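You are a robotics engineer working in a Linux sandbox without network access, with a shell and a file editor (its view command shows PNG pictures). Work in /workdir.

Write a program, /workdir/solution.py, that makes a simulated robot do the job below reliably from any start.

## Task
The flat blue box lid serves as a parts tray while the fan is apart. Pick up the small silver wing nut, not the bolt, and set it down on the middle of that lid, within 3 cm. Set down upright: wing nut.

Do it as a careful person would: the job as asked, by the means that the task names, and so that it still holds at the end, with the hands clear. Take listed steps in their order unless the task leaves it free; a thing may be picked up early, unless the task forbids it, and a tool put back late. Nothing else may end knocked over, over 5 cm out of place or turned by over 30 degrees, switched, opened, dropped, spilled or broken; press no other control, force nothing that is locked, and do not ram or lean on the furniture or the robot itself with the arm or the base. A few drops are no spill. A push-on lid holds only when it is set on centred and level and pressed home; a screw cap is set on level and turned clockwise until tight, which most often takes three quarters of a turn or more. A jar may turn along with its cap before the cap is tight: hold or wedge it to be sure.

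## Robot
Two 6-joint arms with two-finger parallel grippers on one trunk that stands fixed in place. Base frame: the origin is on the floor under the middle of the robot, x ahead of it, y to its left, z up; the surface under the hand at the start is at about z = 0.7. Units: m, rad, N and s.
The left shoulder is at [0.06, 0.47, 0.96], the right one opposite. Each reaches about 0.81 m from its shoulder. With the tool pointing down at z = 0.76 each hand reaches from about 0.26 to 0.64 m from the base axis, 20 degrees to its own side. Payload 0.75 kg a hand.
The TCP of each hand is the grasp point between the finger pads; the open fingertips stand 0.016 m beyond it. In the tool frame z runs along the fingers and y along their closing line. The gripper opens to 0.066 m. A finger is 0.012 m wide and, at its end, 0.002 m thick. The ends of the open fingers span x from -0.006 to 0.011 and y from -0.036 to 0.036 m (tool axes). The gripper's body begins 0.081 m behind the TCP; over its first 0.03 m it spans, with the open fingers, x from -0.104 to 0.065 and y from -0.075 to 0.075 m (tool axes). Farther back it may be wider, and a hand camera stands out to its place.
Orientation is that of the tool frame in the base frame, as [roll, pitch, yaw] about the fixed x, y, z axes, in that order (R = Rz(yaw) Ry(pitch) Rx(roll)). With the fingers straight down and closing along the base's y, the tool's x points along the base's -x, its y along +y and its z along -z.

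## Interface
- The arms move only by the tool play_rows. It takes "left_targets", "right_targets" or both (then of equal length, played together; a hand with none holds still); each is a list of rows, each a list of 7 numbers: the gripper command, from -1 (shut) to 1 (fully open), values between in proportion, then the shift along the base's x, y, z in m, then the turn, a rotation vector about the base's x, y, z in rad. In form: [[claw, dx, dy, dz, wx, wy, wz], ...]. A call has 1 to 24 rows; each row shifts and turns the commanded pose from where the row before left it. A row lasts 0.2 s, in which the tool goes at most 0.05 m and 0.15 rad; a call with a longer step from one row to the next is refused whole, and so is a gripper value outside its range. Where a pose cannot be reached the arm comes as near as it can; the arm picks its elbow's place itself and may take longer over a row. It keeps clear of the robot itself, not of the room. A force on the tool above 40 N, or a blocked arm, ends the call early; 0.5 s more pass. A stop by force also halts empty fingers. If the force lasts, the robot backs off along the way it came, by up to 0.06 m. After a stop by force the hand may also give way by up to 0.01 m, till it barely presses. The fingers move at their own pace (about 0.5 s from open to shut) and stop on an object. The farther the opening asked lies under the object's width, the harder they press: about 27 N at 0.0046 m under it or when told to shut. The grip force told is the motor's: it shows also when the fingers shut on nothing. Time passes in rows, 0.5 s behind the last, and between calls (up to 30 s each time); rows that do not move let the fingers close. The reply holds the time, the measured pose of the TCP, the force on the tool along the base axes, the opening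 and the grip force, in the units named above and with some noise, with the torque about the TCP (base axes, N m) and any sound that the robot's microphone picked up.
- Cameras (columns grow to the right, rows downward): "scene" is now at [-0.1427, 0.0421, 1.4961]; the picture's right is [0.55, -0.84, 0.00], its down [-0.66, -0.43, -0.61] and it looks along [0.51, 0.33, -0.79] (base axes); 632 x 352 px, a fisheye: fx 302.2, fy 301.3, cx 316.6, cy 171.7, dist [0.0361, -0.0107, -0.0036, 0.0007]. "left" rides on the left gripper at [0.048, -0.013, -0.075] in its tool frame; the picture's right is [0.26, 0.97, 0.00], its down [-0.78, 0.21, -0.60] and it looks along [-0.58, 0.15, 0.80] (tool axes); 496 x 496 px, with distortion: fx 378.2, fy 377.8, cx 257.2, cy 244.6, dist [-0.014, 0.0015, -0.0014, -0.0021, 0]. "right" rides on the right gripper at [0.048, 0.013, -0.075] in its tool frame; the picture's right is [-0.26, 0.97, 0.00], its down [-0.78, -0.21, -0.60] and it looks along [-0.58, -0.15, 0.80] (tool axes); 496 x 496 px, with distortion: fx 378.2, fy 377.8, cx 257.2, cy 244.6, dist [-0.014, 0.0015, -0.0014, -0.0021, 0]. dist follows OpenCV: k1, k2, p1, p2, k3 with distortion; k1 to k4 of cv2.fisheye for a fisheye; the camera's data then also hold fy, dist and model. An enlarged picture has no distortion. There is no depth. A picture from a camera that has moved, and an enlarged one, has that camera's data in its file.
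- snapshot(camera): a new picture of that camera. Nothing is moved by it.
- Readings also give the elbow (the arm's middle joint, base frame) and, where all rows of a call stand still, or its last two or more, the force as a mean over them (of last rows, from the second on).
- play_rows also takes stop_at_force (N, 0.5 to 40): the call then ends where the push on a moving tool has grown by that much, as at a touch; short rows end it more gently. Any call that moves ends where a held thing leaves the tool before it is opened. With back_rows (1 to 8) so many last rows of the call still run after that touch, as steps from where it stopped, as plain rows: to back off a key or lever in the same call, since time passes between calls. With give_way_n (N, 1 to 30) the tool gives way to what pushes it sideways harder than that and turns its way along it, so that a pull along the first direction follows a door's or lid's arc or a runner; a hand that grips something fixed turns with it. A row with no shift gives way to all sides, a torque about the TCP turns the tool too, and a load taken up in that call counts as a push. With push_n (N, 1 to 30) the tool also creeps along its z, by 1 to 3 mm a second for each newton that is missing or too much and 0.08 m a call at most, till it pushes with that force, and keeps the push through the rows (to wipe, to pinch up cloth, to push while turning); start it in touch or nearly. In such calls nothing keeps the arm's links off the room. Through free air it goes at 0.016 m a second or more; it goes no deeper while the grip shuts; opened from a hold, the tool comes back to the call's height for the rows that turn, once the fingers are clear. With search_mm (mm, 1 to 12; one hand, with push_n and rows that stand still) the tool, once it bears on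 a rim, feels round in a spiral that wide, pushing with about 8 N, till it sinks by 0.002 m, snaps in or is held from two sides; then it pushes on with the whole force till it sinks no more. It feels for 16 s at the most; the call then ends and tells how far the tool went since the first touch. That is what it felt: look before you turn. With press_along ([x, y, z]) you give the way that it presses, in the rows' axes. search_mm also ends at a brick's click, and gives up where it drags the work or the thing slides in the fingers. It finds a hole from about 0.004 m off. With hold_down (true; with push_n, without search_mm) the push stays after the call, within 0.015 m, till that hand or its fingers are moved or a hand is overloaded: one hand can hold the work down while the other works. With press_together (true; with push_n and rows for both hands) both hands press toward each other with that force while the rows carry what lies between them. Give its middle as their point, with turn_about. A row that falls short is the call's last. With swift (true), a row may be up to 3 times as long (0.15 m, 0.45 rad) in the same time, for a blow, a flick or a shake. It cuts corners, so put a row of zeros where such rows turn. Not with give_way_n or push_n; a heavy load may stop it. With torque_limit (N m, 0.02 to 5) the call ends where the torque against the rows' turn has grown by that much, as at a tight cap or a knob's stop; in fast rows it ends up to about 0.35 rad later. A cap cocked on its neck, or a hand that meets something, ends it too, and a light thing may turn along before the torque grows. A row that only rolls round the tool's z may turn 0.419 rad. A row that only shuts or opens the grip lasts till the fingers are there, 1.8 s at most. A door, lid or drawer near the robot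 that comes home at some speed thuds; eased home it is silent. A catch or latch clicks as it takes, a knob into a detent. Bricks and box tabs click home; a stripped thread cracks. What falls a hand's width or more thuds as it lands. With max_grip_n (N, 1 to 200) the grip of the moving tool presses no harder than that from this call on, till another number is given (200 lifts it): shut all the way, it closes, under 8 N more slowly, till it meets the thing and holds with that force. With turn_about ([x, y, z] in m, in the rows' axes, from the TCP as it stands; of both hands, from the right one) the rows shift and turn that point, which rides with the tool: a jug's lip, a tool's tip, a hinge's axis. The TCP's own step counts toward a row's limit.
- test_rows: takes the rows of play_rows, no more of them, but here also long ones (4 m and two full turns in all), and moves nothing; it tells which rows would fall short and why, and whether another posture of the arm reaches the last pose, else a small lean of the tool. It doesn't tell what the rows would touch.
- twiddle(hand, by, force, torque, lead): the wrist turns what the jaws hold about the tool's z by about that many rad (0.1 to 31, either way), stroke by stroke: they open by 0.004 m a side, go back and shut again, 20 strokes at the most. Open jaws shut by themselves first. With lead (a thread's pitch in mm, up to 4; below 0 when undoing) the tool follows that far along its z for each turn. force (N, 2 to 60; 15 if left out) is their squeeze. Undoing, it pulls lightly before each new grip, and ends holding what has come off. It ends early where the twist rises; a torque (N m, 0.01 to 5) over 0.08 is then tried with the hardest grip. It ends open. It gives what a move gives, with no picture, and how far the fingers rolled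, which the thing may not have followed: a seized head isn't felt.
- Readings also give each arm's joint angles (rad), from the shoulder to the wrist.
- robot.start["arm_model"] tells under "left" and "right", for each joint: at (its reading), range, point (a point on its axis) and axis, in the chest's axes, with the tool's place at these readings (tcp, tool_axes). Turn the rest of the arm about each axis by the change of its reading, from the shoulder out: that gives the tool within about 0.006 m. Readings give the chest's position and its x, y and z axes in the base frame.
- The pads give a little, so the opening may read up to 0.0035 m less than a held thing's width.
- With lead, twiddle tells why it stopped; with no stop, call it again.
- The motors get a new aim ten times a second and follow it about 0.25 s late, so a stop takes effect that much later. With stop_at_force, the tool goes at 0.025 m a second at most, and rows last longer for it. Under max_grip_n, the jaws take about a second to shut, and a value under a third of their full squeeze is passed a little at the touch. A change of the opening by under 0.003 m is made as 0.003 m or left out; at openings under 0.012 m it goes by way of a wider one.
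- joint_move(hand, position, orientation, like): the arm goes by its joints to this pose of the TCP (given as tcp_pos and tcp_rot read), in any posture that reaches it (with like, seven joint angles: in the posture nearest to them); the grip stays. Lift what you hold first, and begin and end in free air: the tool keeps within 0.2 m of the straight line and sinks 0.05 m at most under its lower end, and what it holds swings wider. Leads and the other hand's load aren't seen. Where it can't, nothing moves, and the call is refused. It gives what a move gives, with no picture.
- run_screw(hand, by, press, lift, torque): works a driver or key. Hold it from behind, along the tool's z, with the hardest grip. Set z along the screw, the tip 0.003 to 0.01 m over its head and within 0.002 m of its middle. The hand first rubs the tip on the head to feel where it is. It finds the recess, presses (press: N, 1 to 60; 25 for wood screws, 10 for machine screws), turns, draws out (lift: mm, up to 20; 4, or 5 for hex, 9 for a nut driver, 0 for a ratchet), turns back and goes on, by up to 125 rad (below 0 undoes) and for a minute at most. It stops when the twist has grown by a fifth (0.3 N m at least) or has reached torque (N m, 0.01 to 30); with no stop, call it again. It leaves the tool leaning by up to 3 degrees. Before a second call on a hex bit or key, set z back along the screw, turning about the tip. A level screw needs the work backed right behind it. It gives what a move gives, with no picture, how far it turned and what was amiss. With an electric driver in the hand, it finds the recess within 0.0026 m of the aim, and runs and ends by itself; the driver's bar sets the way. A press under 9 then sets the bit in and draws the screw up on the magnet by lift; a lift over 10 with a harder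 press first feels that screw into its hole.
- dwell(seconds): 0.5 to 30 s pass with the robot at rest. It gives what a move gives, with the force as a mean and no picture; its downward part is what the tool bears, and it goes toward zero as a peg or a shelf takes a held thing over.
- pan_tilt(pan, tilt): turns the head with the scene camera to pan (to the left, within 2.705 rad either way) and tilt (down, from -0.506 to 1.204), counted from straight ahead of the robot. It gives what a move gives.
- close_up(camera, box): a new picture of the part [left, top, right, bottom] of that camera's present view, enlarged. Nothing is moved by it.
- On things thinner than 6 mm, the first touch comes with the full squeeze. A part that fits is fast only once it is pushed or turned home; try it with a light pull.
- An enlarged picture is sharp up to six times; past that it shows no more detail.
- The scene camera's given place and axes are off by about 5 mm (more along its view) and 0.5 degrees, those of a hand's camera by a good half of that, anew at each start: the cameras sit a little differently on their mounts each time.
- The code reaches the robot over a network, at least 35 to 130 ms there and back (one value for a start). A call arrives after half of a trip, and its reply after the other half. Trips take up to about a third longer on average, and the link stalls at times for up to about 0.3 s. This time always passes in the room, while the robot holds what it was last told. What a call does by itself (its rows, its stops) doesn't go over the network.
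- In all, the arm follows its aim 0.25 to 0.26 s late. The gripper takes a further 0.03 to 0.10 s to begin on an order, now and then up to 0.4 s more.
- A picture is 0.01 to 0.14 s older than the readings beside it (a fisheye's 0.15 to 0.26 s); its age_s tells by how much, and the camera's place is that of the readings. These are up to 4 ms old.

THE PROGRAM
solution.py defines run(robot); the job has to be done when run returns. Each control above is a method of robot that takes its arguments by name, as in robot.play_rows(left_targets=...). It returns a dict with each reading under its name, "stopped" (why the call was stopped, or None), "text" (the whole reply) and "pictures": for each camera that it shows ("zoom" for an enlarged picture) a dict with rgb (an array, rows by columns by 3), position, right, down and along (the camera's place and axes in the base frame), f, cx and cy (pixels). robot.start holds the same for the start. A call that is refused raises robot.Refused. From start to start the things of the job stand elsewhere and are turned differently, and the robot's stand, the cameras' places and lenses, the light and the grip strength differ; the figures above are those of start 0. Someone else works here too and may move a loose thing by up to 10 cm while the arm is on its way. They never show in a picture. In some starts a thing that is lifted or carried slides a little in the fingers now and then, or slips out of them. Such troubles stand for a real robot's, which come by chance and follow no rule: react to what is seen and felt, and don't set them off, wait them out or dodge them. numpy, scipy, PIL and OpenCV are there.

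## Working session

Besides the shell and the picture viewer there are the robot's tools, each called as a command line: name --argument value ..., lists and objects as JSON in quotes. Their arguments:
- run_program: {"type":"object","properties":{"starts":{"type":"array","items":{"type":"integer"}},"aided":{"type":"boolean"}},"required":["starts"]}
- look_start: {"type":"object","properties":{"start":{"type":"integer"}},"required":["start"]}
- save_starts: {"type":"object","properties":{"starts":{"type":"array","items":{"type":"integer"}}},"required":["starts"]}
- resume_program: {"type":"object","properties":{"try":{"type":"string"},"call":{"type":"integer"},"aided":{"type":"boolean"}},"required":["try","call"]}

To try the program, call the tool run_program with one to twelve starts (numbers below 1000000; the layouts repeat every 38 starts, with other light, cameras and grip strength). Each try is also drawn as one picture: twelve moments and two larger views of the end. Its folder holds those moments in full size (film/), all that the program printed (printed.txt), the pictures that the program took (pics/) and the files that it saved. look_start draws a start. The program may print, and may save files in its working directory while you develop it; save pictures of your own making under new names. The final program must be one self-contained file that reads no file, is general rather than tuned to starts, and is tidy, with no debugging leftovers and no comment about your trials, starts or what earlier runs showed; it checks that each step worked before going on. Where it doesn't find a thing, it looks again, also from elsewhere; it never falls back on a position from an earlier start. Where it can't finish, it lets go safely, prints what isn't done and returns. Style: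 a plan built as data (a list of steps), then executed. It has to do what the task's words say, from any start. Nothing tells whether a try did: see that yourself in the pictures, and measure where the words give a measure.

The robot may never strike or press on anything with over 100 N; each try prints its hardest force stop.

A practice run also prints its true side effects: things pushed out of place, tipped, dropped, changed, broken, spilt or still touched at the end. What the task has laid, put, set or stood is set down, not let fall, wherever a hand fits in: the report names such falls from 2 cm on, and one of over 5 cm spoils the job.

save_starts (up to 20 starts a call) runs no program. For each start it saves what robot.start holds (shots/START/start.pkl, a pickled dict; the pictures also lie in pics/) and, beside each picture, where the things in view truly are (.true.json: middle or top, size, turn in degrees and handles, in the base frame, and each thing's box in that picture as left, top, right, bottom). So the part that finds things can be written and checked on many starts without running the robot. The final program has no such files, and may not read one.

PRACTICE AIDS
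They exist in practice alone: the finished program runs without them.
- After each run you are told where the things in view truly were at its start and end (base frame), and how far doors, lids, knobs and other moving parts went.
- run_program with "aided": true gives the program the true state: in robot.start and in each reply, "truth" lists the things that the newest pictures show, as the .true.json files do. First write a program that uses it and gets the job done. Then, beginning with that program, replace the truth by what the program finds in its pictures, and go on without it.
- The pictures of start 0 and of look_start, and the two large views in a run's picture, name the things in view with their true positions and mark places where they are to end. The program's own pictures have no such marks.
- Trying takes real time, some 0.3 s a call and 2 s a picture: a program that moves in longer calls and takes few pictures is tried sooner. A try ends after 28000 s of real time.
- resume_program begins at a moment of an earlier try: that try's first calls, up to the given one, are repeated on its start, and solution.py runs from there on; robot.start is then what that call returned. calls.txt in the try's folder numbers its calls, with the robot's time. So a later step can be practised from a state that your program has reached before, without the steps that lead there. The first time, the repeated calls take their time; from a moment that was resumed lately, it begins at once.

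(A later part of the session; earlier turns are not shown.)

View /workdir/dev/sc0.png

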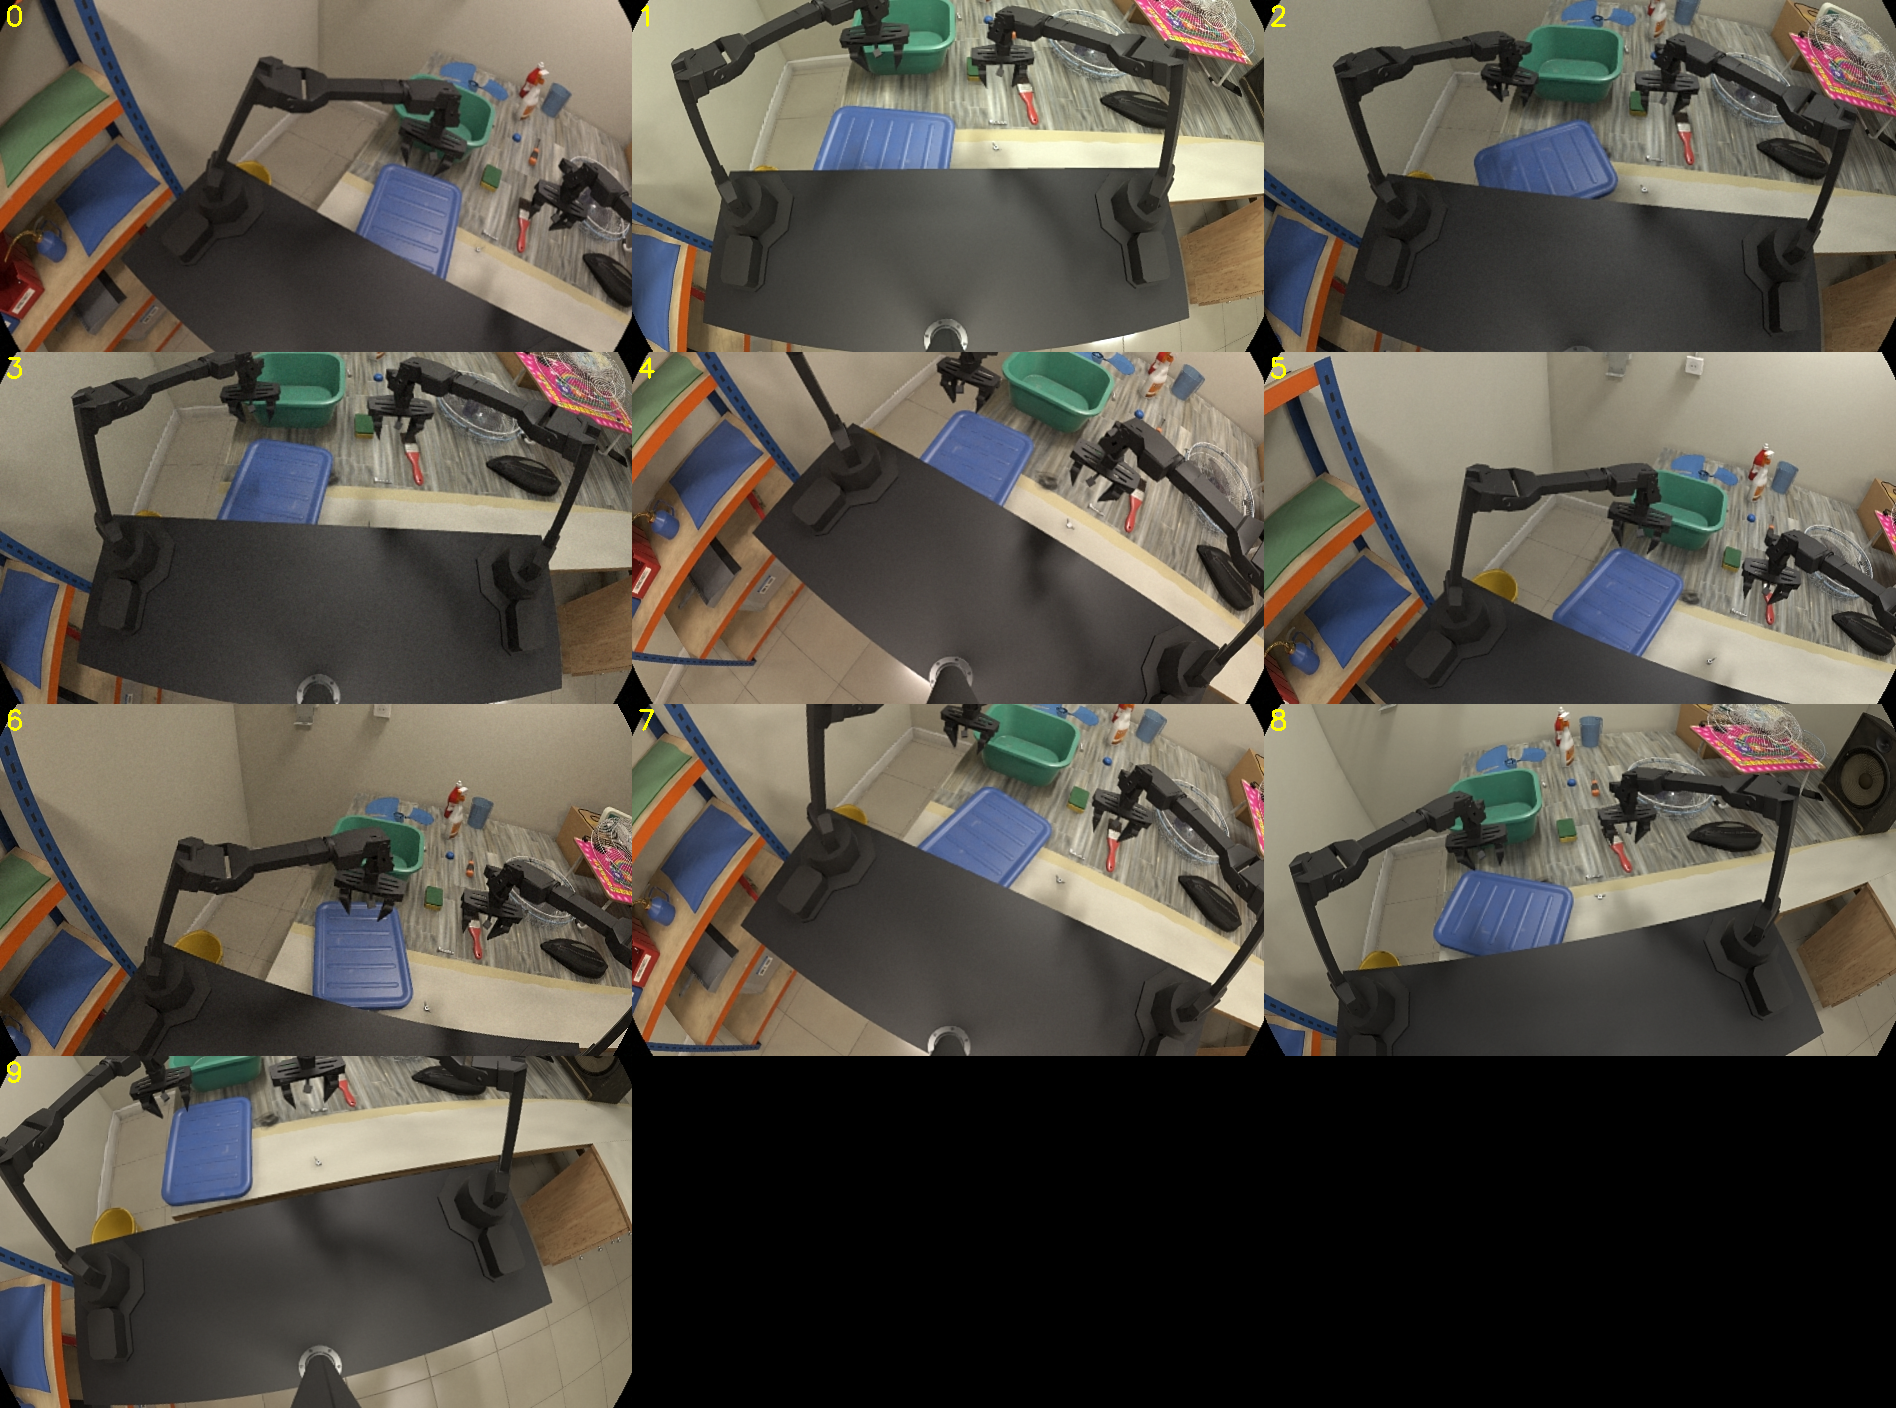

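View /workdir/dev/sc10.png

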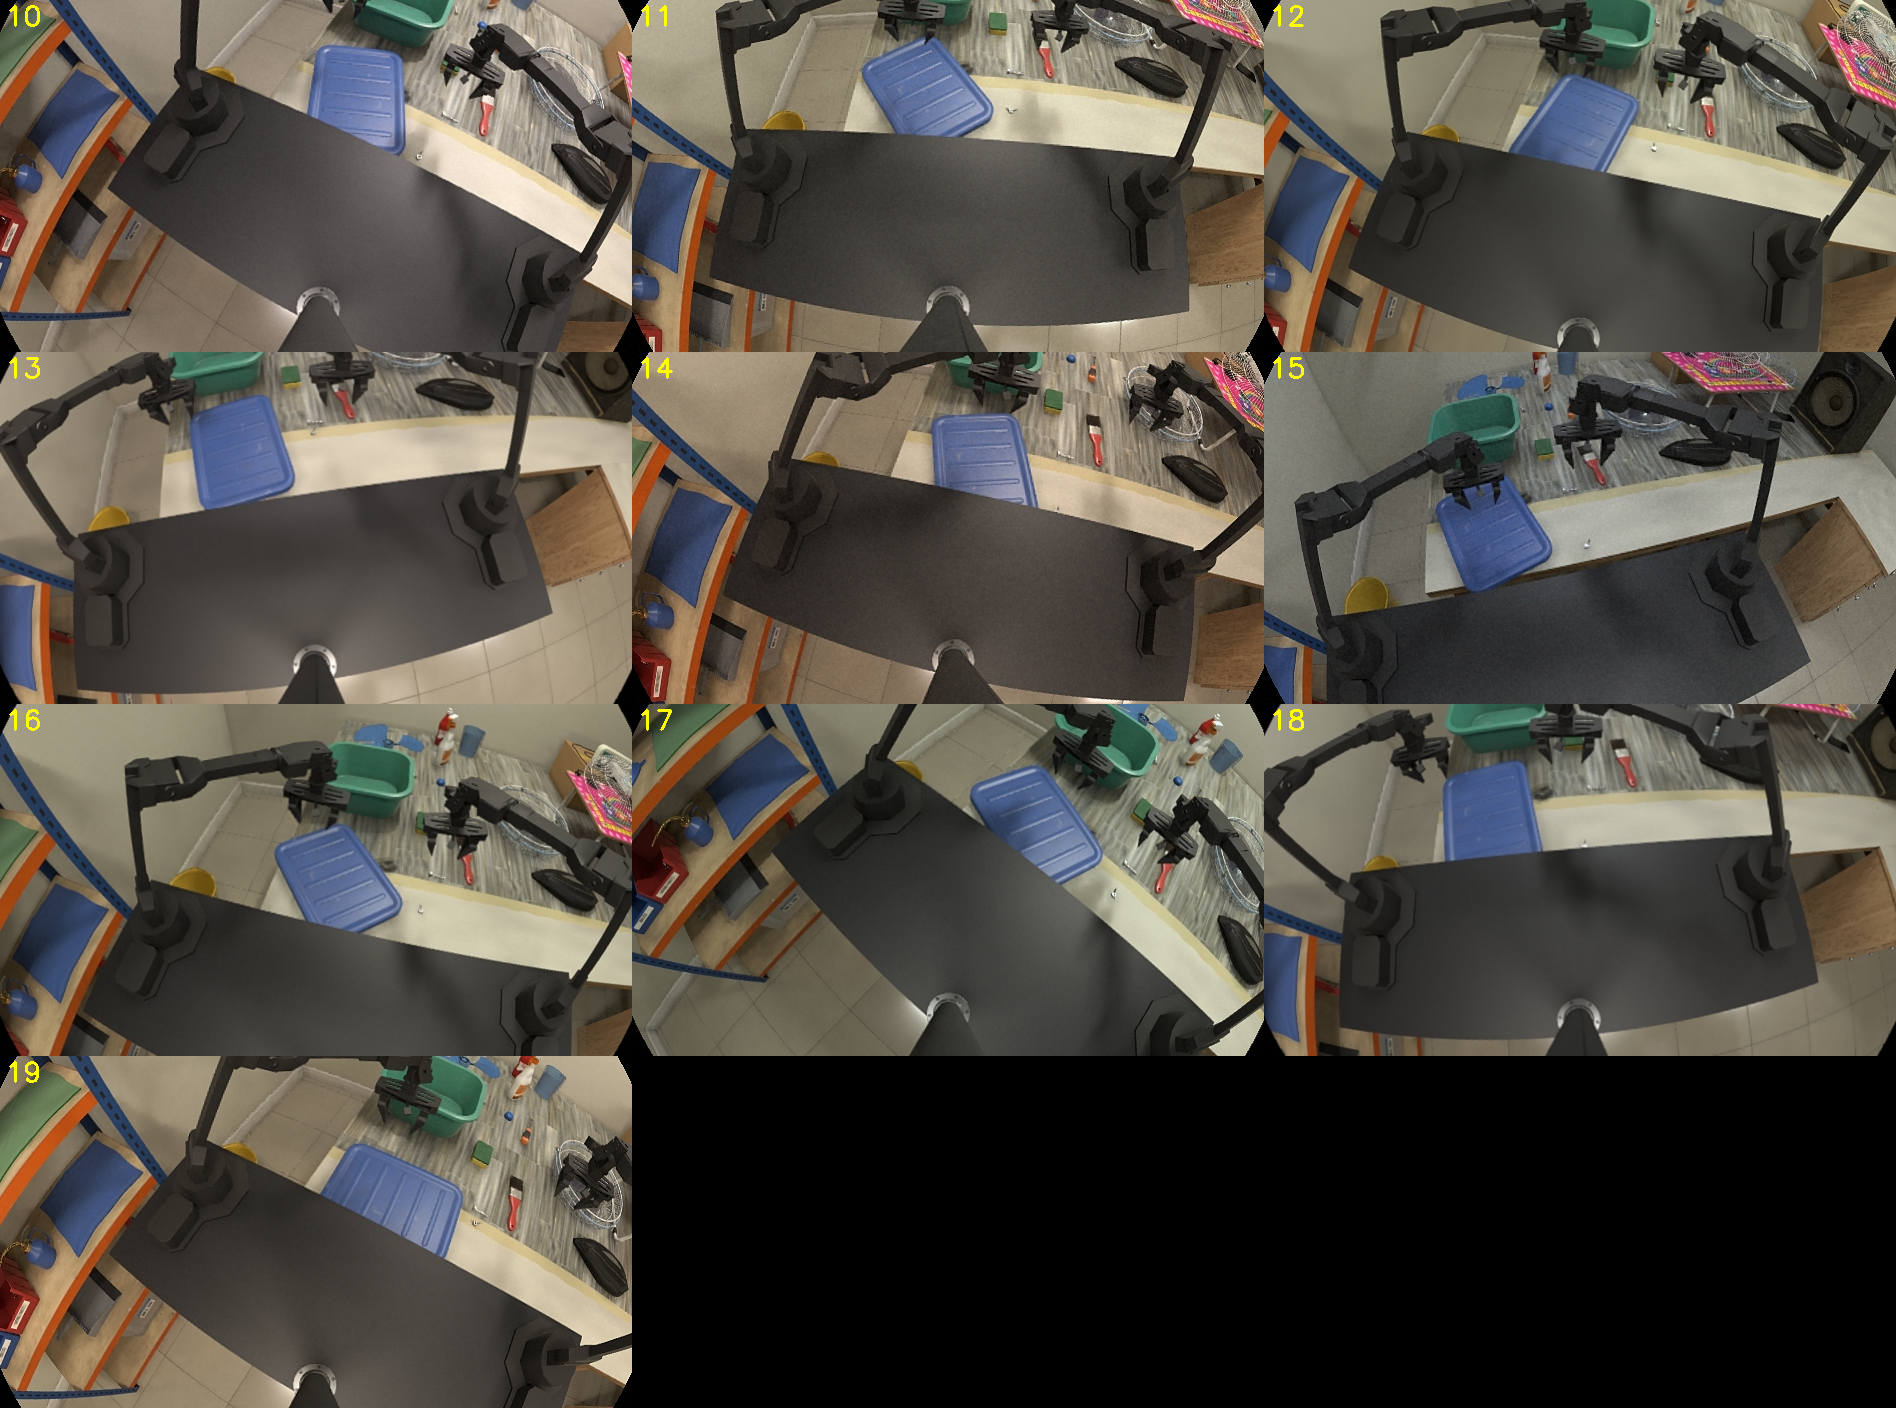

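View /workdir/dev/sc30.png

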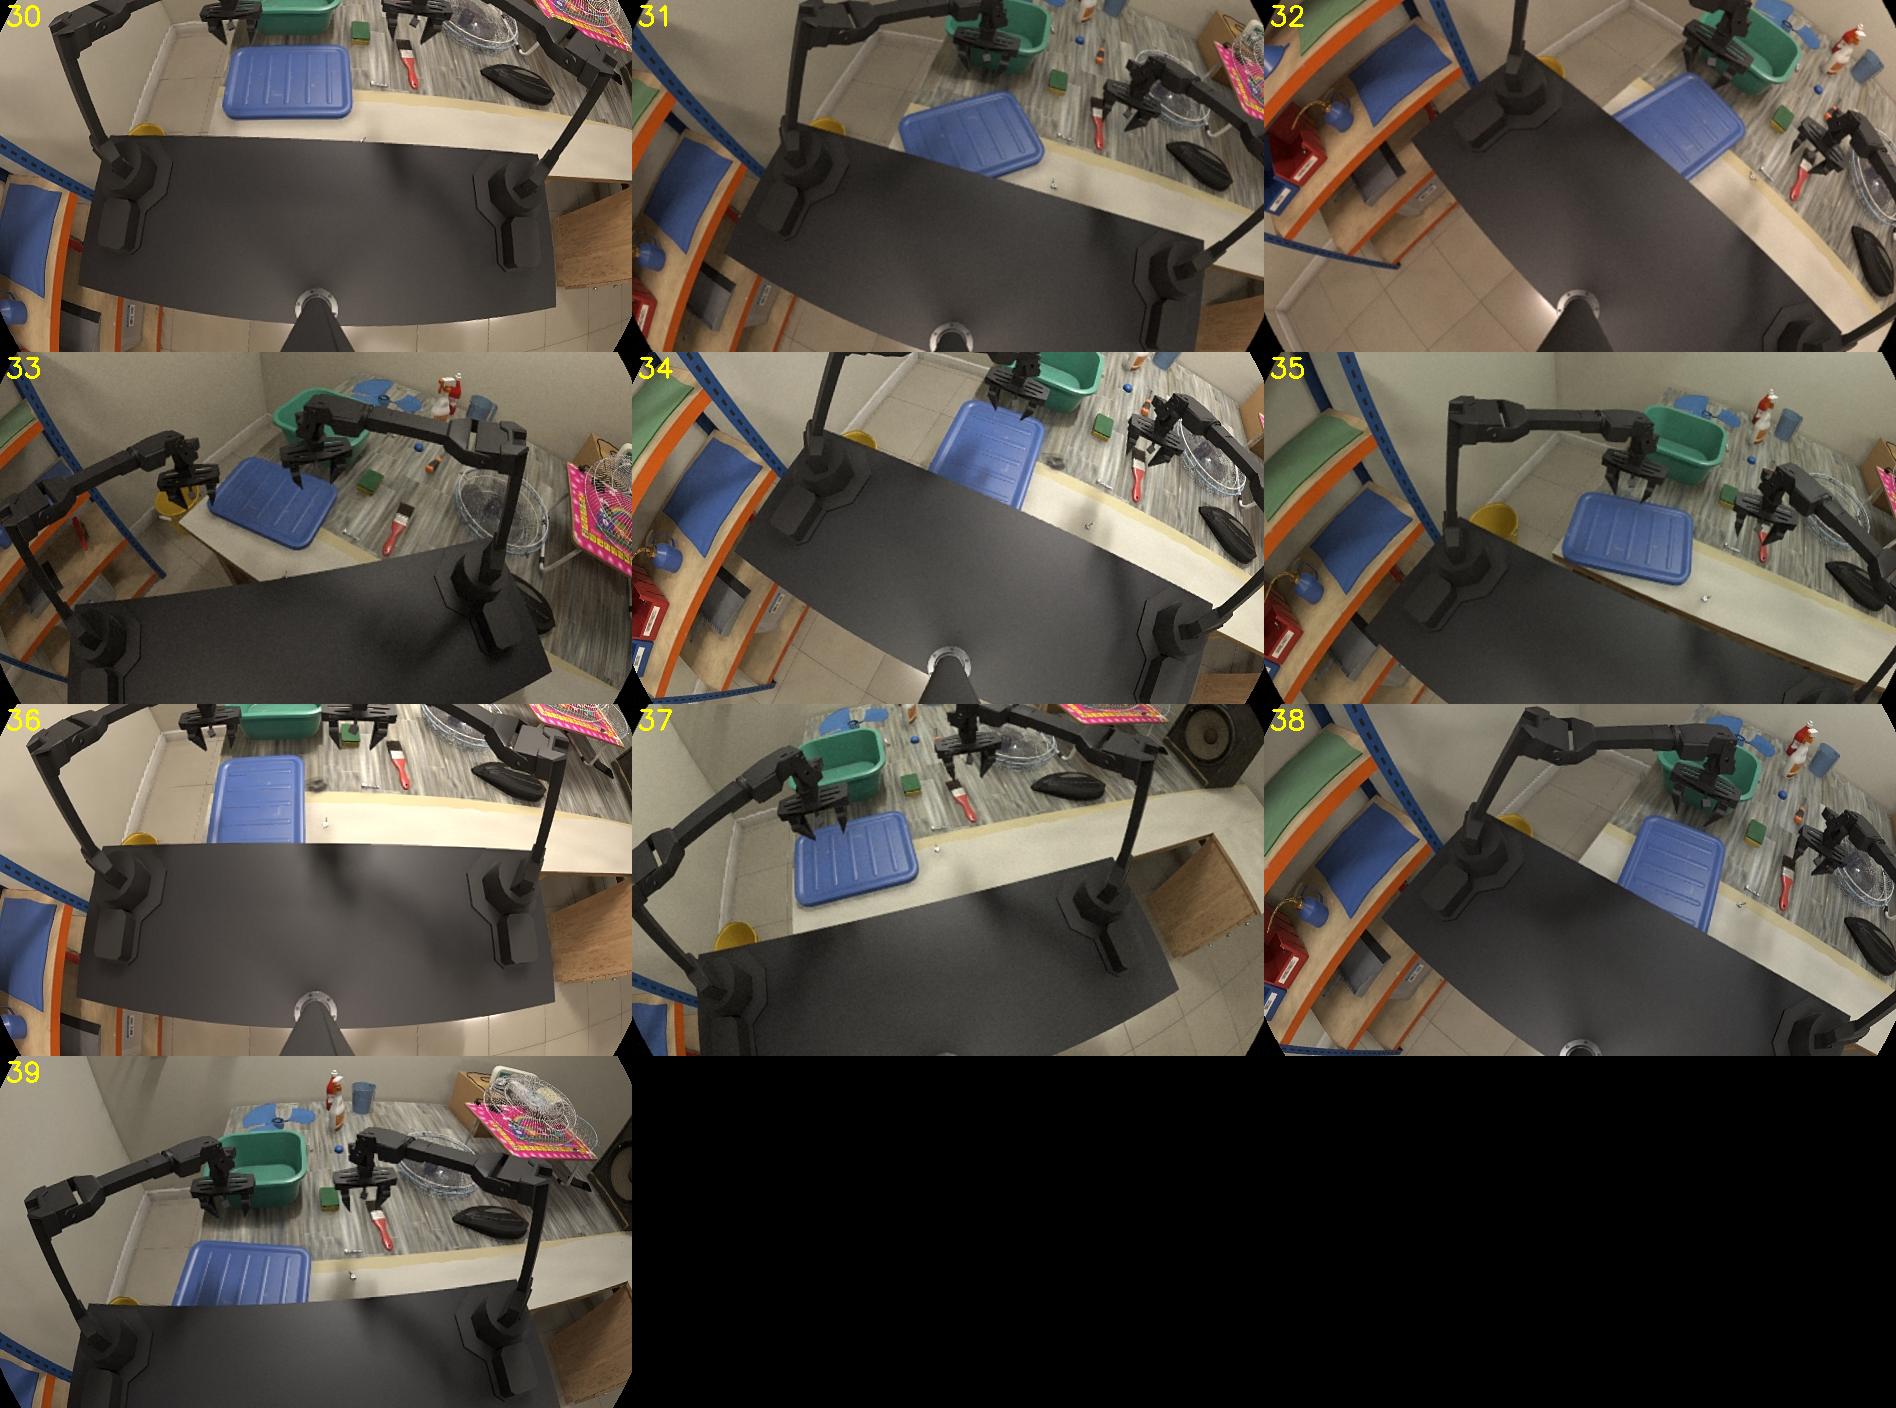

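```bash
cd /workdir; cat > dev/base.py <<'E'
import numpy as np, cv2, pickle, time
from scipy.spatial.transform import Rotation as Rot
def down(yaw=0.0, lean=0.0):
    # yaw: heading of camera view (0 = +x); lean>0: fingers point forward
    return Rot.from_euler('z',yaw).as_matrix() @ Rot.from_euler('y',-lean).as_matrix() @ np.diag([-1.,1,-1])
class Bot:
    def __init__(s, robot):
        s.r=robot; s.last=robot.start; s.grip={'left':1.0,'right':1.0}; s.log=[]; s.truth={}
        s.note(robot.start,'start')
    def note(s, rep, tag=''):
        if 'left_tcp_pos' in rep: s.last=rep
        for t in rep.get('truth',[]) or []:
            if isinstance(t,dict) and 'name' in t: s.truth[t['name']]=t
        s.log.append((tag,rep)); return rep
    def pose(s,h):
        return np.array(s.last[h+'_tcp_pos']), Rot.from_euler('xyz',s.last[h+'_tcp_rot']).as_matrix()
    def shift(s,h,d,w=(0,0,0),step=0.045,turn=0.14,hold=0,**k):
        d=np.array(d,float); w=np.array(w,float)
        n=max(1,int(np.ceil(max(np.linalg.norm(d)/step,np.linalg.norm(w)/turn))))
        rows=[[s.grip[h],*(d/n),*(w/n)] for _ in range(n)]+[[s.grip[h],0,0,0,0,0,0]]*hold
        for i in range(0,len(rows),24):
            rep=s.note(s.r.play_rows(**{h+'_targets':[list(map(float,r)) for r in rows[i:i+24]]},**k),'move')
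            if rep['stopped']: print('STOP',rep['stopped']); break
        return rep
    def goto(s,h,p,R,**k):
        p0,R0=s.pose(h)
        rep=s.shift(h,np.array(p)-p0,Rot.from_matrix(R@R0.T).as_rotvec(),**k)
        p1,R1=s.pose(h)
        print('goto',h,np.round(p,4),'err',np.round((p1-p)*1000,1),np.round(np.degrees(Rot.from_matrix(R1@R.T).as_rotvec()),1),'F',rep[h+'_ft_force'],'t',rep['time_s'])
        return rep
    def snap(s,c,tag=''): return s.note(s.r.snapshot(camera=c),'snap '+tag)
    def zoom(s,c,box,tag=''): return s.note(s.r.close_up(camera=c,box=[int(b) for b in box]),'zoom '+tag)
    def save(s): pickle.dump(s.log,open('log.pkl','wb'))
def proj(pic,P):
    d=np.atleast_2d(P)-pic['position']; x=d@pic['right']; y=d@pic['down']; z=d@pic['along']
    return np.c_[pic['cx']+pic['f']*x/z, pic['cy']+pic.get('fy',pic['f'])*y/z]
E
cat > dev/e1.py <<'E'
def run(robot):
    b=Bot(robot)
    print(robot.start['truth'])
    nut=np.array([0.384,-0.197,0.71]); yaw=np.radians(129-180)
    rep=b.goto('right',[0.33,-0.2,0.90],down(0,-0.3)); print(rep['text'], rep['pictures'].keys(), rep.keys())
    rep=b.snap('right'); print(rep['text'],rep.keys())
    for z in [0.82,0.76,0.74]:
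        b.goto('right',[nut[0],nut[1],z],down(yaw))
        b.goto('right',[nut[0],nut[1],z],down(yaw))
        rep=b.snap('right'); u,v=proj(rep['pictures']['right'],nut)[0]
        print(u,v,[t for t in rep['truth'] if t['name']=='wing nut'])
        r=80
        rep=b.zoom('right',[max(u-r,0),max(v-r,0),u+r,v+r]); print(rep['text'],{k:(v if k!='rgb' else v.shape) for k,v in rep['pictures']['zoom'].items()})
    b.goto('right',[nut[0],nut[1],0.80],down(yaw))
    b.goto('right',[nut[0],nut[1],0.80],down(yaw+np.pi/2))
    b.goto('right',[nut[0]-0.02,nut[1]-0.02,0.76],down(yaw+np.pi/2,0.5))
    rep=b.snap('right'); u,v=proj(rep['pictures']['right'],nut)[0]
    rep=b.zoom('right',[max(u-r,0),max(v-r,0),u+r,v+r])
    b.goto('right',[0.39,-0.28,0.94],down(0))
    b.goto('left',[0.33,0.08,0.80],down(-0.3))
    b.snap('left')
    b.goto('left',[0.33,0.08,1.05],down(0,-0.5))
    b.snap('left')
    b.save()
E
cat dev/base.py dev/e1.py > solution.py
```

```text
(no output)
```

run_program --starts '[0]' --aided true

```text
start 0: the program ran to its end; ended at 18 s after 24 calls; force stops 0; side effects: none; picture: runs/004_start0/film.png
truly, at the start (base frame, m): wing nut middle [0.384, -0.197, 0.71], turned 129.0 degrees; box lid middle [0.354, 0.034, 0.712], turned 9.0 degrees; bolt middle [0.45, -0.22, 0.709], turned -90.0 degrees; paint brush middle [0.56, -0.33, 0.708], turned 5.0 degrees; sponge middle [0.68, -0.165, 0.716]
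truly, at the end (base frame, m): wing nut middle [0.384, -0.197, 0.71], turned 129.0 degrees; box lid middle [0.354, 0.034, 0.712], turned 9.0 degrees; bolt middle [0.45, -0.22, 0.709], turned -90.0 degrees; paint brush middle [0.56, -0.33, 0.708], turned 5.0 degrees; sponge middle [0.68, -0.165, 0.716]
.384 -0.197  0.82 ] err [-0.4  2.5  0.8] [ 0.1 -0.2  0.1] F [2.4, 3.4, 5.6] t 4.2
256.15263466374364 98.9961116722263 [{'name': 'wing nut', 'centre': [0.384, -0.197, 0.71], 'size': [0.038, 0.012, 0.019], 'yaw': 129.0, 'tilt': 0, 'foot_top_z': [0.7, 0.719]}]
3.08 times; it has an f, cx and cy of its own {'position': array([ 0.3622, -0.1498,  0.8954]), 'right': array([0.9116, 0.4111, 0.0051]), 'down': array([ 0.3267, -0.7318,  0.5982]), 'along': array([ 0.2496, -0.5436, -0.8014]), 'f': 1164.6, 'cx': 250.4, 'cy': 701.0, 'age_s': 0.124, 'rgb': (496, 496, 3)}
goto right [ 0.384 -0.197  0.76 ] err [-0.4 -1.3  0.7] [-0.3  0.1 -0.2] F [3.2, 2.8, 4.1] t 5.3
goto right [ 0.384 -0.197  0.76 ] err [-1.5 -2.2 -3. ] [-0.5  0.5 -0.2] F [-3.6, -3.1, 4.9] t 6.1
267.7607482130918 141.0715309440347 [{'name': 'wing nut', 'centre': [0.384, -0.197, 0.71], 'size': [0.038, 0.012, 0.019], 'yaw': 129.0, 'tilt': 0, 'foot_top_z': [0.7, 0.719]}]
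3.09 times; it has an f, cx and cy of its own {'position': array([ 0.3623, -0.154 ,  0.8312]), 'right': array([ 0.9137,  0.4065, -0.0096]), 'down': array([ 0.33  , -0.7275,  0.6015]), 'along': array([ 0.2375, -0.5527, -0.7989]), 'f': 1167.0, 'cx': 216.7, 'cy': 568.7, 'age_s': 0.117, 'rgb': (496, 496, 3)}
goto right [ 0.384 -0.197  0.74 ] err [-0.5 -0.4  0.3] [0.1 0.1 0.3] F [-4.0, -2.5, 4.9] t 7.1
goto right [ 0.384 -0.197  0.74 ] err [ 0.2 -0.3 -0.5] [ 0.2 -0.1 -0.1] F [-2.4, -2.8, 6.3] t 7.8
258.6134352406717 168.41278104541976 [{'name': 'wing nut', 'centre': [0.384, -0.197, 0.71], 'size': [0.038, 0.012, 0.019], 'yaw': 129.0, 'tilt': 0, 'foot_top_z': [0.7, 0.719]}]
3.09 times; it has an f, cx and cy of its own {'position': array([ 0.3632, -0.1528,  0.814 ]), 'right': array([0.9128, 0.4085, 0.0049]), 'down': array([ 0.3254, -0.7344,  0.5956]), 'along': array([ 0.2469, -0.542 , -0.8033]), 'f': 1168.8, 'cx': 244.8, 'cy': 485.3, 'age_s': 0.119, 'rgb': (496, 496, 3)}
goto right [ 0.384 -0.197  0.8  ] err [ -4.6  -4.2 -16.4] [-1.   1.2 -0.1] F [-0.4, 0.0, -8.2] t 9.0
goto right [ 0.384 -0.197  0.8  ] err [-0.1  0.2 -0.3] [ 0.3  3.4 -0.3] F [-2.3, -2.0, -9.1] t 12.0
goto right [ 0.364 -0.217  0.76 ] err [ 6.4  2.8 10.4] [ 0.2 -0.3  0.3] F [8.4, 5.7, -4.5] t 13.3
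goto right [ 0.39 -0.28  0.94] err [ -21.    64.5 -167.2] [  9.9 -27.5  37.8] F [7.0, 5.6, -10.3] t 14.6
goto left [0.33 0.08 0.8 ] err [ 2.1  0.8 12.3] [-0.9 -0.6  0.5] F [3.8, -3.6, 5.1] t 16.0
goto left [0.33 0.08 1.05] err [-1.7 -1.8 -6.8] [ 0.1  0.3 -0.1] F [-23.6, 23.6, -11.9] t 18.0
```

```bash
cd /workdir/runs/004_start0; ls . pics film; head -c 3500 printed.txt; cat calls.txt | cut -c1-200
```

```text
.:
calls.txt
film
film.png
log.pkl
pics
printed.txt
solution.py

film:
00_0s.png
01_0s.png
02_5s.png
03_5s.png
04_5s.png
05_12s.png
06_12s.png
07_18s.png
08_18s.png
09_18s.png
10_18s.png
11_18s.png

pics:
000_left.json
000_left.png
000_right.json
000_right.png
000_scene.json
000_scene.png
002_right.json
002_right.png
005_right.json
005_right.png
006_zoom.json
006_zoom.png
010_right.json
010_right.png
011_zoom.json
011_zoom.png
014_right.json
014_right.png
015_zoom.json
015_zoom.png
020_right.json
020_right.png
021_zoom.json
021_zoom.png
024_left.json
024_left.png
027_left.json
027_left.png
[{'name': 'wing nut', 'centre': [0.384, -0.197, 0.71], 'size': [0.038, 0.012, 0.019], 'yaw': 129.0, 'tilt': 0, 'foot_top_z': [0.7, 0.719]}, {'name': 'box lid', 'centre': [0.354, 0.034, 0.712], 'size': [0.4, 0.29, 0.024], 'yaw': 9.0, 'tilt': 0, 'foot_top_z': [0.7, 0.723]}, {'name': 'bolt', 'centre': [0.45, -0.22, 0.709], 'size': [0.058, 0.02, 0.017], 'yaw': -90.0, 'tilt': 0, 'foot_top_z': [0.7, 0.717]}, {'name': 'paint brush', 'centre': [0.56, -0.33, 0.708], 'size': [0.22, 0.051, 0.017], 'yaw': 5.0, 'tilt': 0, 'foot_top_z': [0.7, 0.717], 'handles': [[0.496, -0.336, 0.708]]}, {'name': 'sponge', 'centre': [0.68, -0.165, 0.716], 'corners': [[0.725, -0.195, 0.729], [0.725, -0.135, 0.703], [0.635, -0.135, 0.703], [0.635, -0.195, 0.703]], 'top_z': 0.732}]
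goto right [ 0.33 -0.2   0.9 ] err [ 1.2 -4.5  2.9] [-0.2 -0.8 -0.1] F [-11.8, -11.1, -1.3] t 1.2
time_s: 1.2
left_tcp_pos: [0.3477, 0.0641, 0.9694]
left_tcp_rot: [3.131, -0.009, 3.14]
left_ft_force: [5.1, -6.9, 4.3]
left_ft_torque: [0.27, 0.14, 0.02]
left_gripper_width: 0.066
left_grasp_force: 0.1
left_joint angles: [0.953, 0.52, 0.0, 1.122, 0.002, 1.513, 0.951]
left_elbow: [0.176, 0.3061, 1.1909]
right_tcp_pos: [0.3312, -0.2045, 0.9029]
right_tcp_rot: [-3.138, -0.286, 3.138]
right_ft_force: [-11.8, -11.1, -1.3]
right_ft_torque: [0.09, -0.32, 0.04]
right_gripper_width: 0.066
right_grasp_force: 0.1
right_joint angles: [0.682, 0.325, 0.0, 1.696, 0.182, 1.349, 0.625]
right_elbow: [0.1781, -0.3741, 1.2253]
right joints allow a turn about the tool's z of: [2.443, -3.665]
chest position: [0.0002, 0.0002, 0.9602]
chest axes: [[1.0, 0.0, 0.0], [0.0, 1.0, 0.0], [0.0, 0.0, 1.0]]
head pan, tilt: [0.579, 0.916] dict_keys([]) dict_keys(['stopped', 'text', 'time_s', 'left_tcp_pos', 'left_tcp_rot', 'left_ft_force', 'left_ft_torque', 'left_gripper_width', 'left_grasp_force', 'left_joint angles', 'left_elbow', 'right_tcp_pos', 'right_tcp_rot', 'right_ft_force', 'right_ft_torque', 'right_gripper_width', 'right_grasp_force', 'right_joint angles', 'right_elbow', "right joints allow a turn about the tool's z of", 'chest position', 'chest axes', 'head pan, tilt', 'truth', 'pictures'])
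taken dict_keys(['stopped', 'text', 'taken', 'truth', 'pictures'])
goto right [ 0.384 -0.197  0.82 ] err [-0.4  4.8  3. ] [ 0.3 -0.4  0.3] F [2.4, 0.8, 5.8] t 3.2
goto right [ 0.384 -0.197  0.82 ] err [-0.4  2.5  0.8] [ 0.1 -0.2  0.1] F [2.4, 3.4, 5.6] t 4.2
256.15263466374364 98.9961116722263 [{'name': 'wing nut', 'centre': [0.384, -0.197, 0.71], 'size': [0.038, 0.012, 0.019], 'yaw': 129.0, 'tilt': 0, 'foot_top_z': [0.7, 0.719]}]
3.08 times; it has an f, cx and cy of its own {'position': array([ 0.3622, -0.1498,  0.8954]), 'right': array([0.9116, 0.4111, 0.0051]), 'down': array([ 0.3267, -0.7318,  0.5982]), 'along': array([ 0.2496, -0.5436, -0.8014]), 'f': 1164.6, 'cx': 250.4, 'cy': 701.0, 'age_s': 0.124, 'rgb': (496, 496, 3)}
goto right [ 0.384 -0.197  0.76 ] err [-0.4 -1.3  0.7] [-0.3  0.1 -0.2] F [3.2, 2.8, 4.1] t 5.3
goto right [ 0.384 -0.197  0.76 ] err [-1.5 -2.2 -3. ] [-0.5  0.5 -0.2] F [-3.6, -3.1, 4.9] t 6.1
267.7607482130918 141.0715309440347 [{'name': 'wing nut', 'centre': [0.384, -0.197, 0.71], 'size': [0.038, 0.012, 0.019], 'yaw': 129.0, 'tilt': 0, 'foot_top_z': [0.7, 0.719]}]
3.09 times; it has an f, cx and cy of its own {'position': array([ 0.3623, -0.154 ,  0.8312]), 'right': array([ 0.9137,  0.4065, -0.0096]), 'down': array([ 0.33  , -0.7275,  0.6015]), 'along': array([ 0.2375, -0.5527, -0.7989]), 'f': 1167.0, 'cx'1 1.2 s play_rows
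2 1.3 s snapshot
3 3.2 s play_rows
4 4.2 s play_rows
5 4.2 s snapshot
6 4.3 s close_up
7 5.3 s play_rows
8 6.1 s play_rows
9 6.2 s snapshot
10 6.3 s close_up
11 7.1 s play_rows
12 7.8 s play_rows
13 7.9 s snapshot
14 8.0 s close_up
15 9.0 s play_rows
16 12.0 s play_rows
17 13.3 s play_rows
18 13.4 s snapshot
19 13.5 s close_up
20 14.6 s play_rows
21 16.0 s play_rows
22 16.1 s snapshot
23 18.0 s play_rows
24 18.1 s snapshot
```

View /workdir/runs/004_start0/film.png

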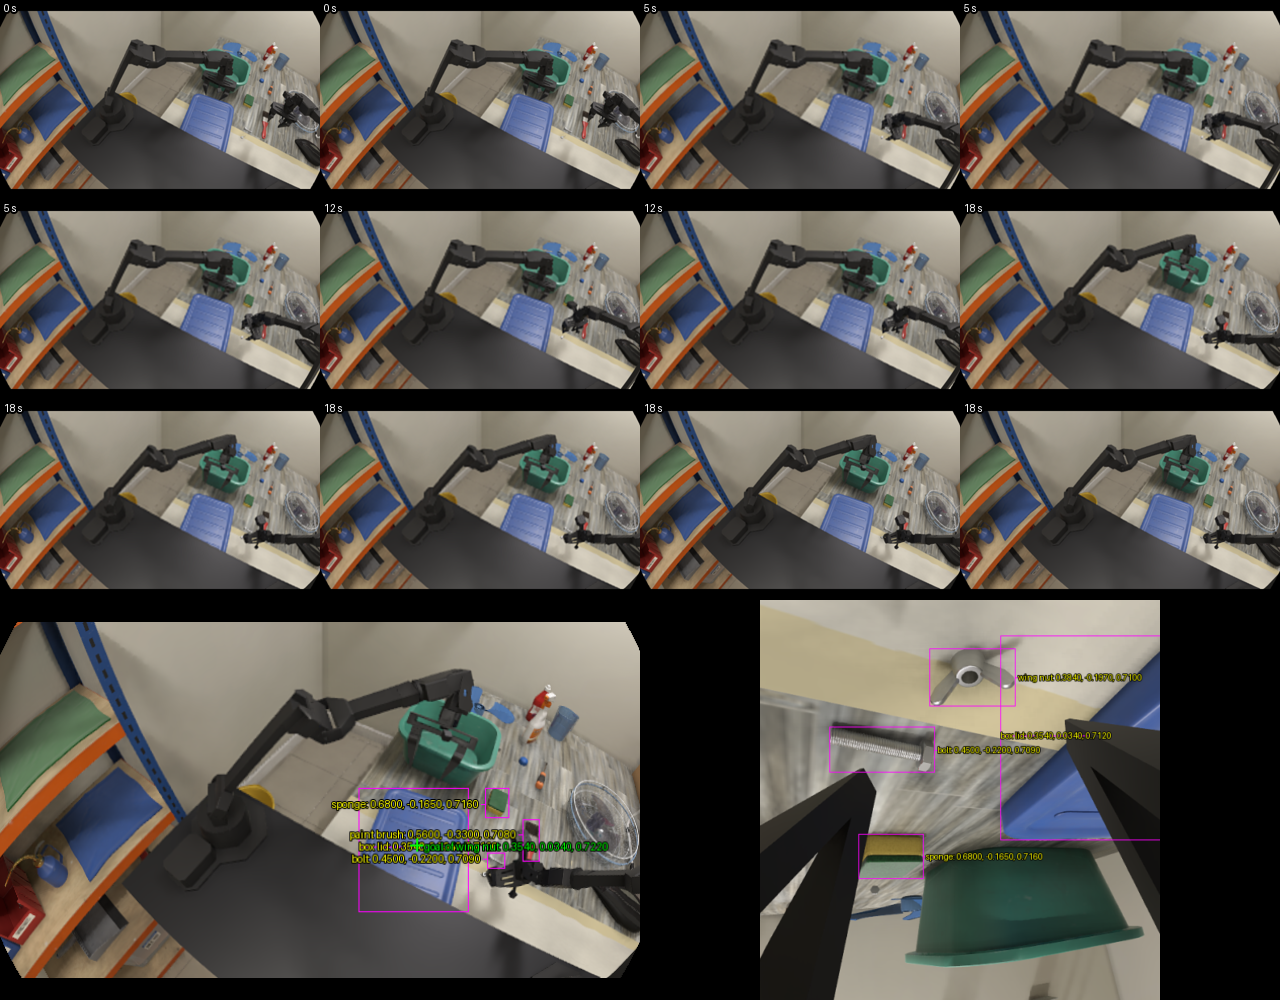

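```bash
cd /workdir/runs/004_start0; python3 -c "
import pickle
L=pickle.load(open('log.pkl','rb'))
for i in (15,16,17,20):
    r=L[i][1]; print(i,r['stopped'],[l for l in r['text'].split('\n') if not l.startswith(('left','chest','head'))], [k for k in r if k not in L[1][1]])
import cv2,numpy as np
a=[cv2.imread('pics/'+n+'.png') for n in ['002_right','010_right','014_right','006_zoom','015_zoom','021_zoom','020_right','024_left','027_left']]
cv2.imwrite('/workdir/dev/v.png',np.vstack([np.hstack(a[i:i+3]) for i in (0,3,6)]))
"
```

```text
15 None ['time_s: 9.0', 'right_tcp_pos: [0.3794, -0.2012, 0.7836]', 'right_tcp_rot: [-3.115, 0.0, 2.25]', 'right_ft_force: [-0.4, 0.0, -8.2]', 'right_ft_torque: [0.22, -0.21, -0.01]', 'right_gripper_width: 0.066', 'right_grasp_force: 0.0', 'right_joint angles: [0.698, 0.534, 0.0, 1.789, 0.002, 0.845, 1.588]', 'right_elbow: [0.216, -0.3388, 1.1881]', "right joints allow a turn about the tool's z of: [1.396, -4.538]"] []
16 None ['time_s: 12.0', 'right_tcp_pos: [0.3839, -0.1968, 0.7997]', 'right_tcp_rot: [3.1, -0.042, -2.466]', 'right_ft_force: [-2.3, -2.0, -9.1]', 'right_ft_torque: [0.28, -0.25, -0.08]', 'right_gripper_width: 0.066', 'right_grasp_force: 0.0', 'right_joint angles: [0.682, 0.52, 0.0, 1.742, 0.052, 0.923, -0.026]', 'right_elbow: [0.2158, -0.343, 1.1909]', "right joints allow a turn about the tool's z of: [2.967, -2.967]"] []
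17 None ['time_s: 13.3', 'right_tcp_pos: [0.3704, -0.2142, 0.7704]', 'right_tcp_rot: [-3.142, 0.506, -2.456]', 'right_ft_force: [8.4, 5.7, -4.5]', 'right_ft_torque: [-0.15, 0.13, 0.06]', 'right_gripper_width: 0.066', 'right_grasp_force: 0.0', 'right_joint angles: [0.689, 0.4, 0.0, 2.279, 0.045, -0.042, -0.044]', 'right_elbow: [0.1919, -0.361, 1.2129]', "right joints allow a turn about the tool's z of: [3.316, -3.142]"] []
20 None ['time_s: 14.6', 'right_tcp_pos: [0.369, -0.2155, 0.7728]', 'right_tcp_rot: [3.138, 0.501, -2.468]', 'right_ft_force: [7.0, 5.6, -10.3]', 'right_ft_torque: [0.18, -0.29, 0.03]', 'right_gripper_width: 0.066', 'right_grasp_force: 0.2', 'right_joint angles: [0.691, 0.387, 0.0, 2.283, 0.155, -0.03, -0.141]', 'right_elbow: [0.19, -0.3629, 1.215]', "right hand out of reach, approached as far as the arm can: row 1 (row 1: the arm can't take that pose from this posture; short by 0.02 m and 0.105 rad)", "right joints allow a turn about the tool's z of: [3.84, -3.316]"] ['right hand out of reach, approached as far as the arm can']
```

View /workdir/dev/v.png

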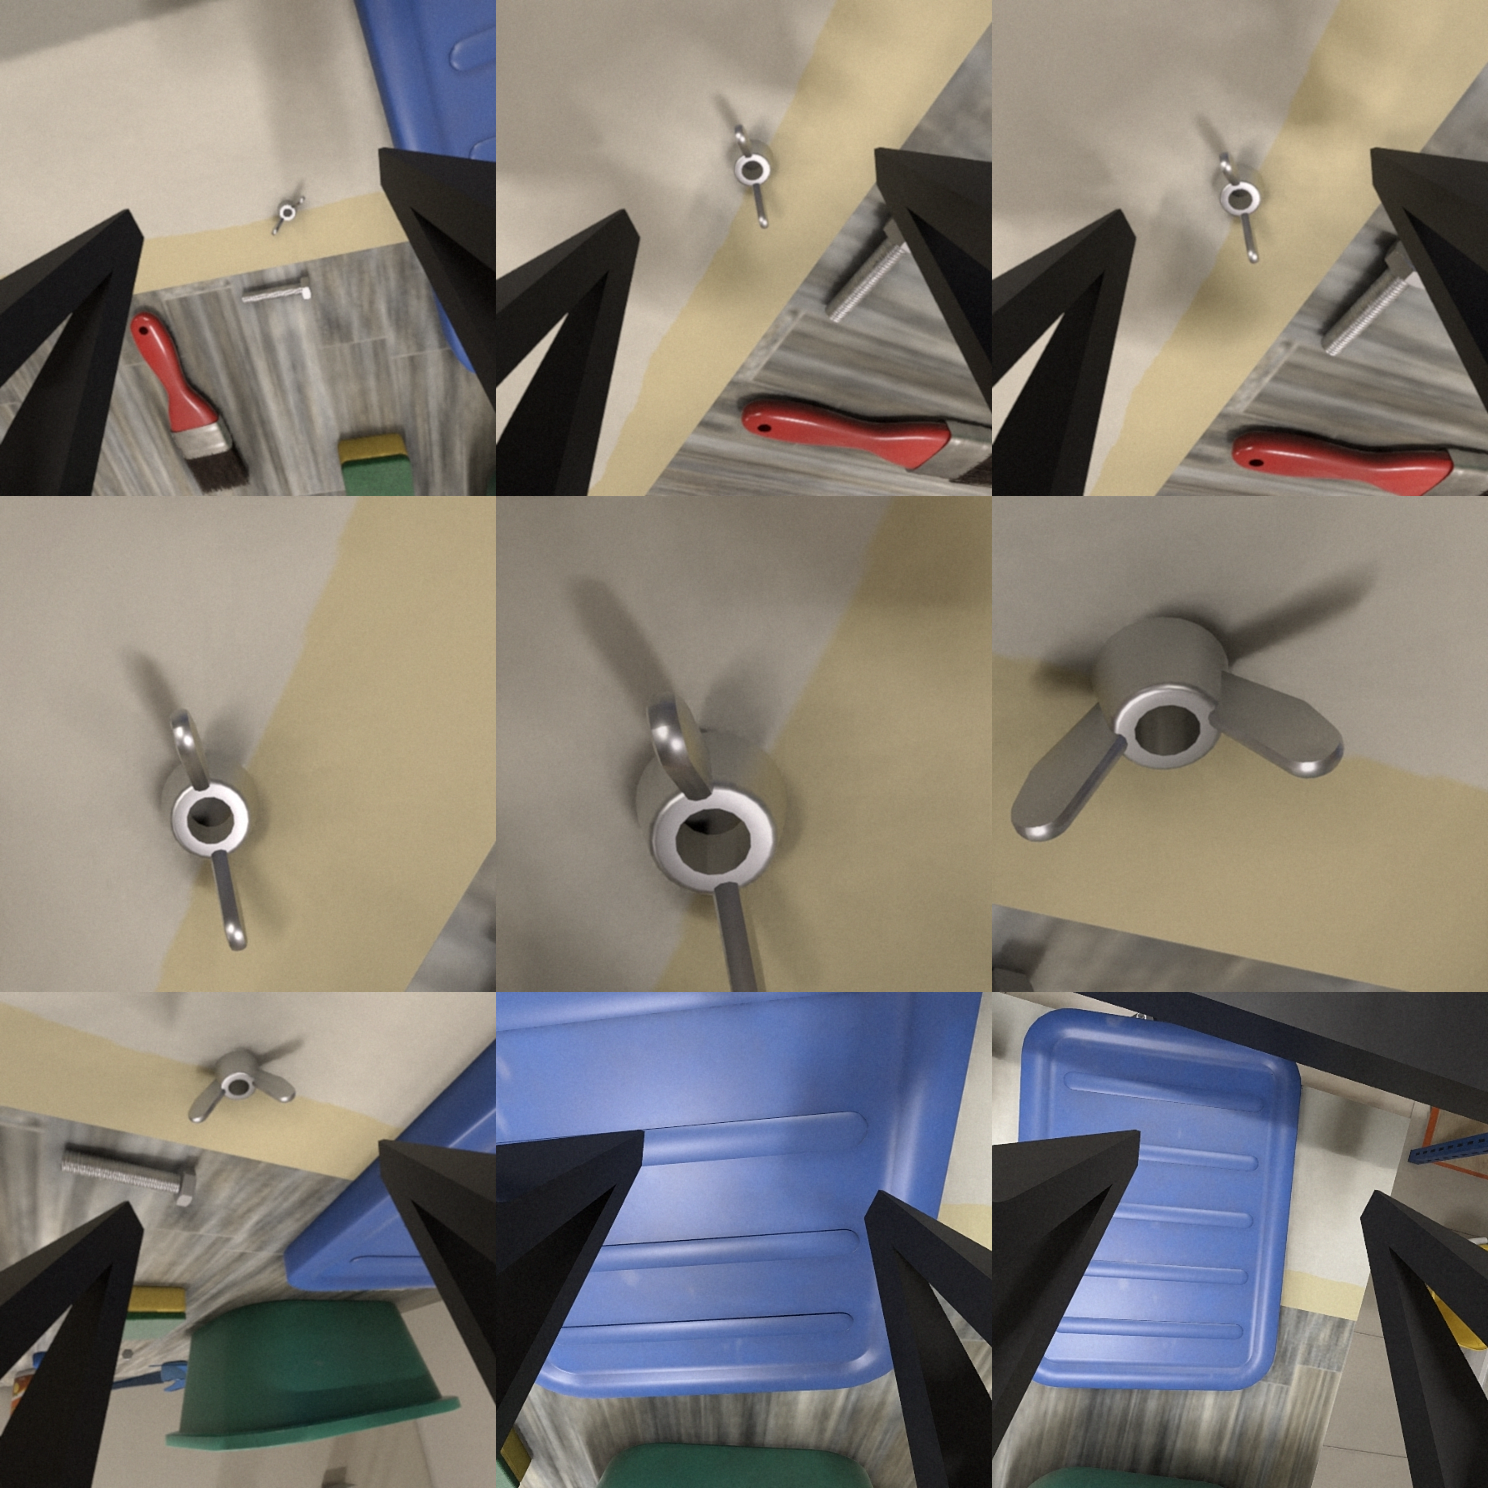

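```bash
cd /workdir; cat > dev/e2.py <<'E'
def run(robot):
    b=Bot(robot); h='right'
    b.goto(h,[0.38,-0.1,0.80],down(0))
    p0=b.pose(h)[0]; c=np.zeros(3)
    def rec(tag): print(tag,'cmd',np.round(c*1000,1),'act',np.round((b.pose(h)[0]-p0)*1000,1),b.last[h+'_ft_force'],b.last['time_s'])
    for i in range(2): b.shift(h,[0,0,0]); rec('zero')
    b.note(robot.dwell(seconds=2)); rec('dwell')
    for ax in (2,0,1):
        for d in [-3,-3,3,3,3,3,3,3,3,-3,-3,-3,-3,-3]:
            v=np.zeros(3); v[ax]=d/1000; c+=v; b.shift(h,v); rec(f'ax{ax}')
    r=robot.test_rows(right_targets=[[1,0,0.3,0,0,0,0],[1,-0.3,0,0,0,0,0]]); print(r)
    r=robot.test_rows(right_targets=[[1,0,0.03,0,0,0,0]]); print(r)
    r=robot.test_rows(right_targets=[[1,-0.02,0.0,0,0,0,0]]*12); print(r)
    b.note(robot.pan_tilt(pan=-0.1,tilt=0.95)); print(b.last['pictures'].keys())
    rep=b.snap('scene'); u,v=proj(rep['pictures']['scene'],b.pose(h)[0]+[0,0,0.08])[0]
    b.zoom('scene',[u-70,v-50,u+70,v+50])
    b.goto(h,[0.38,-0.1,0.80],down(np.pi/2))
    b.zoom('scene',[u-70,v-50,u+70,v+50])
    b.save()
E
cat dev/base.py dev/e2.py > solution.py
```

```text
(no output)
```

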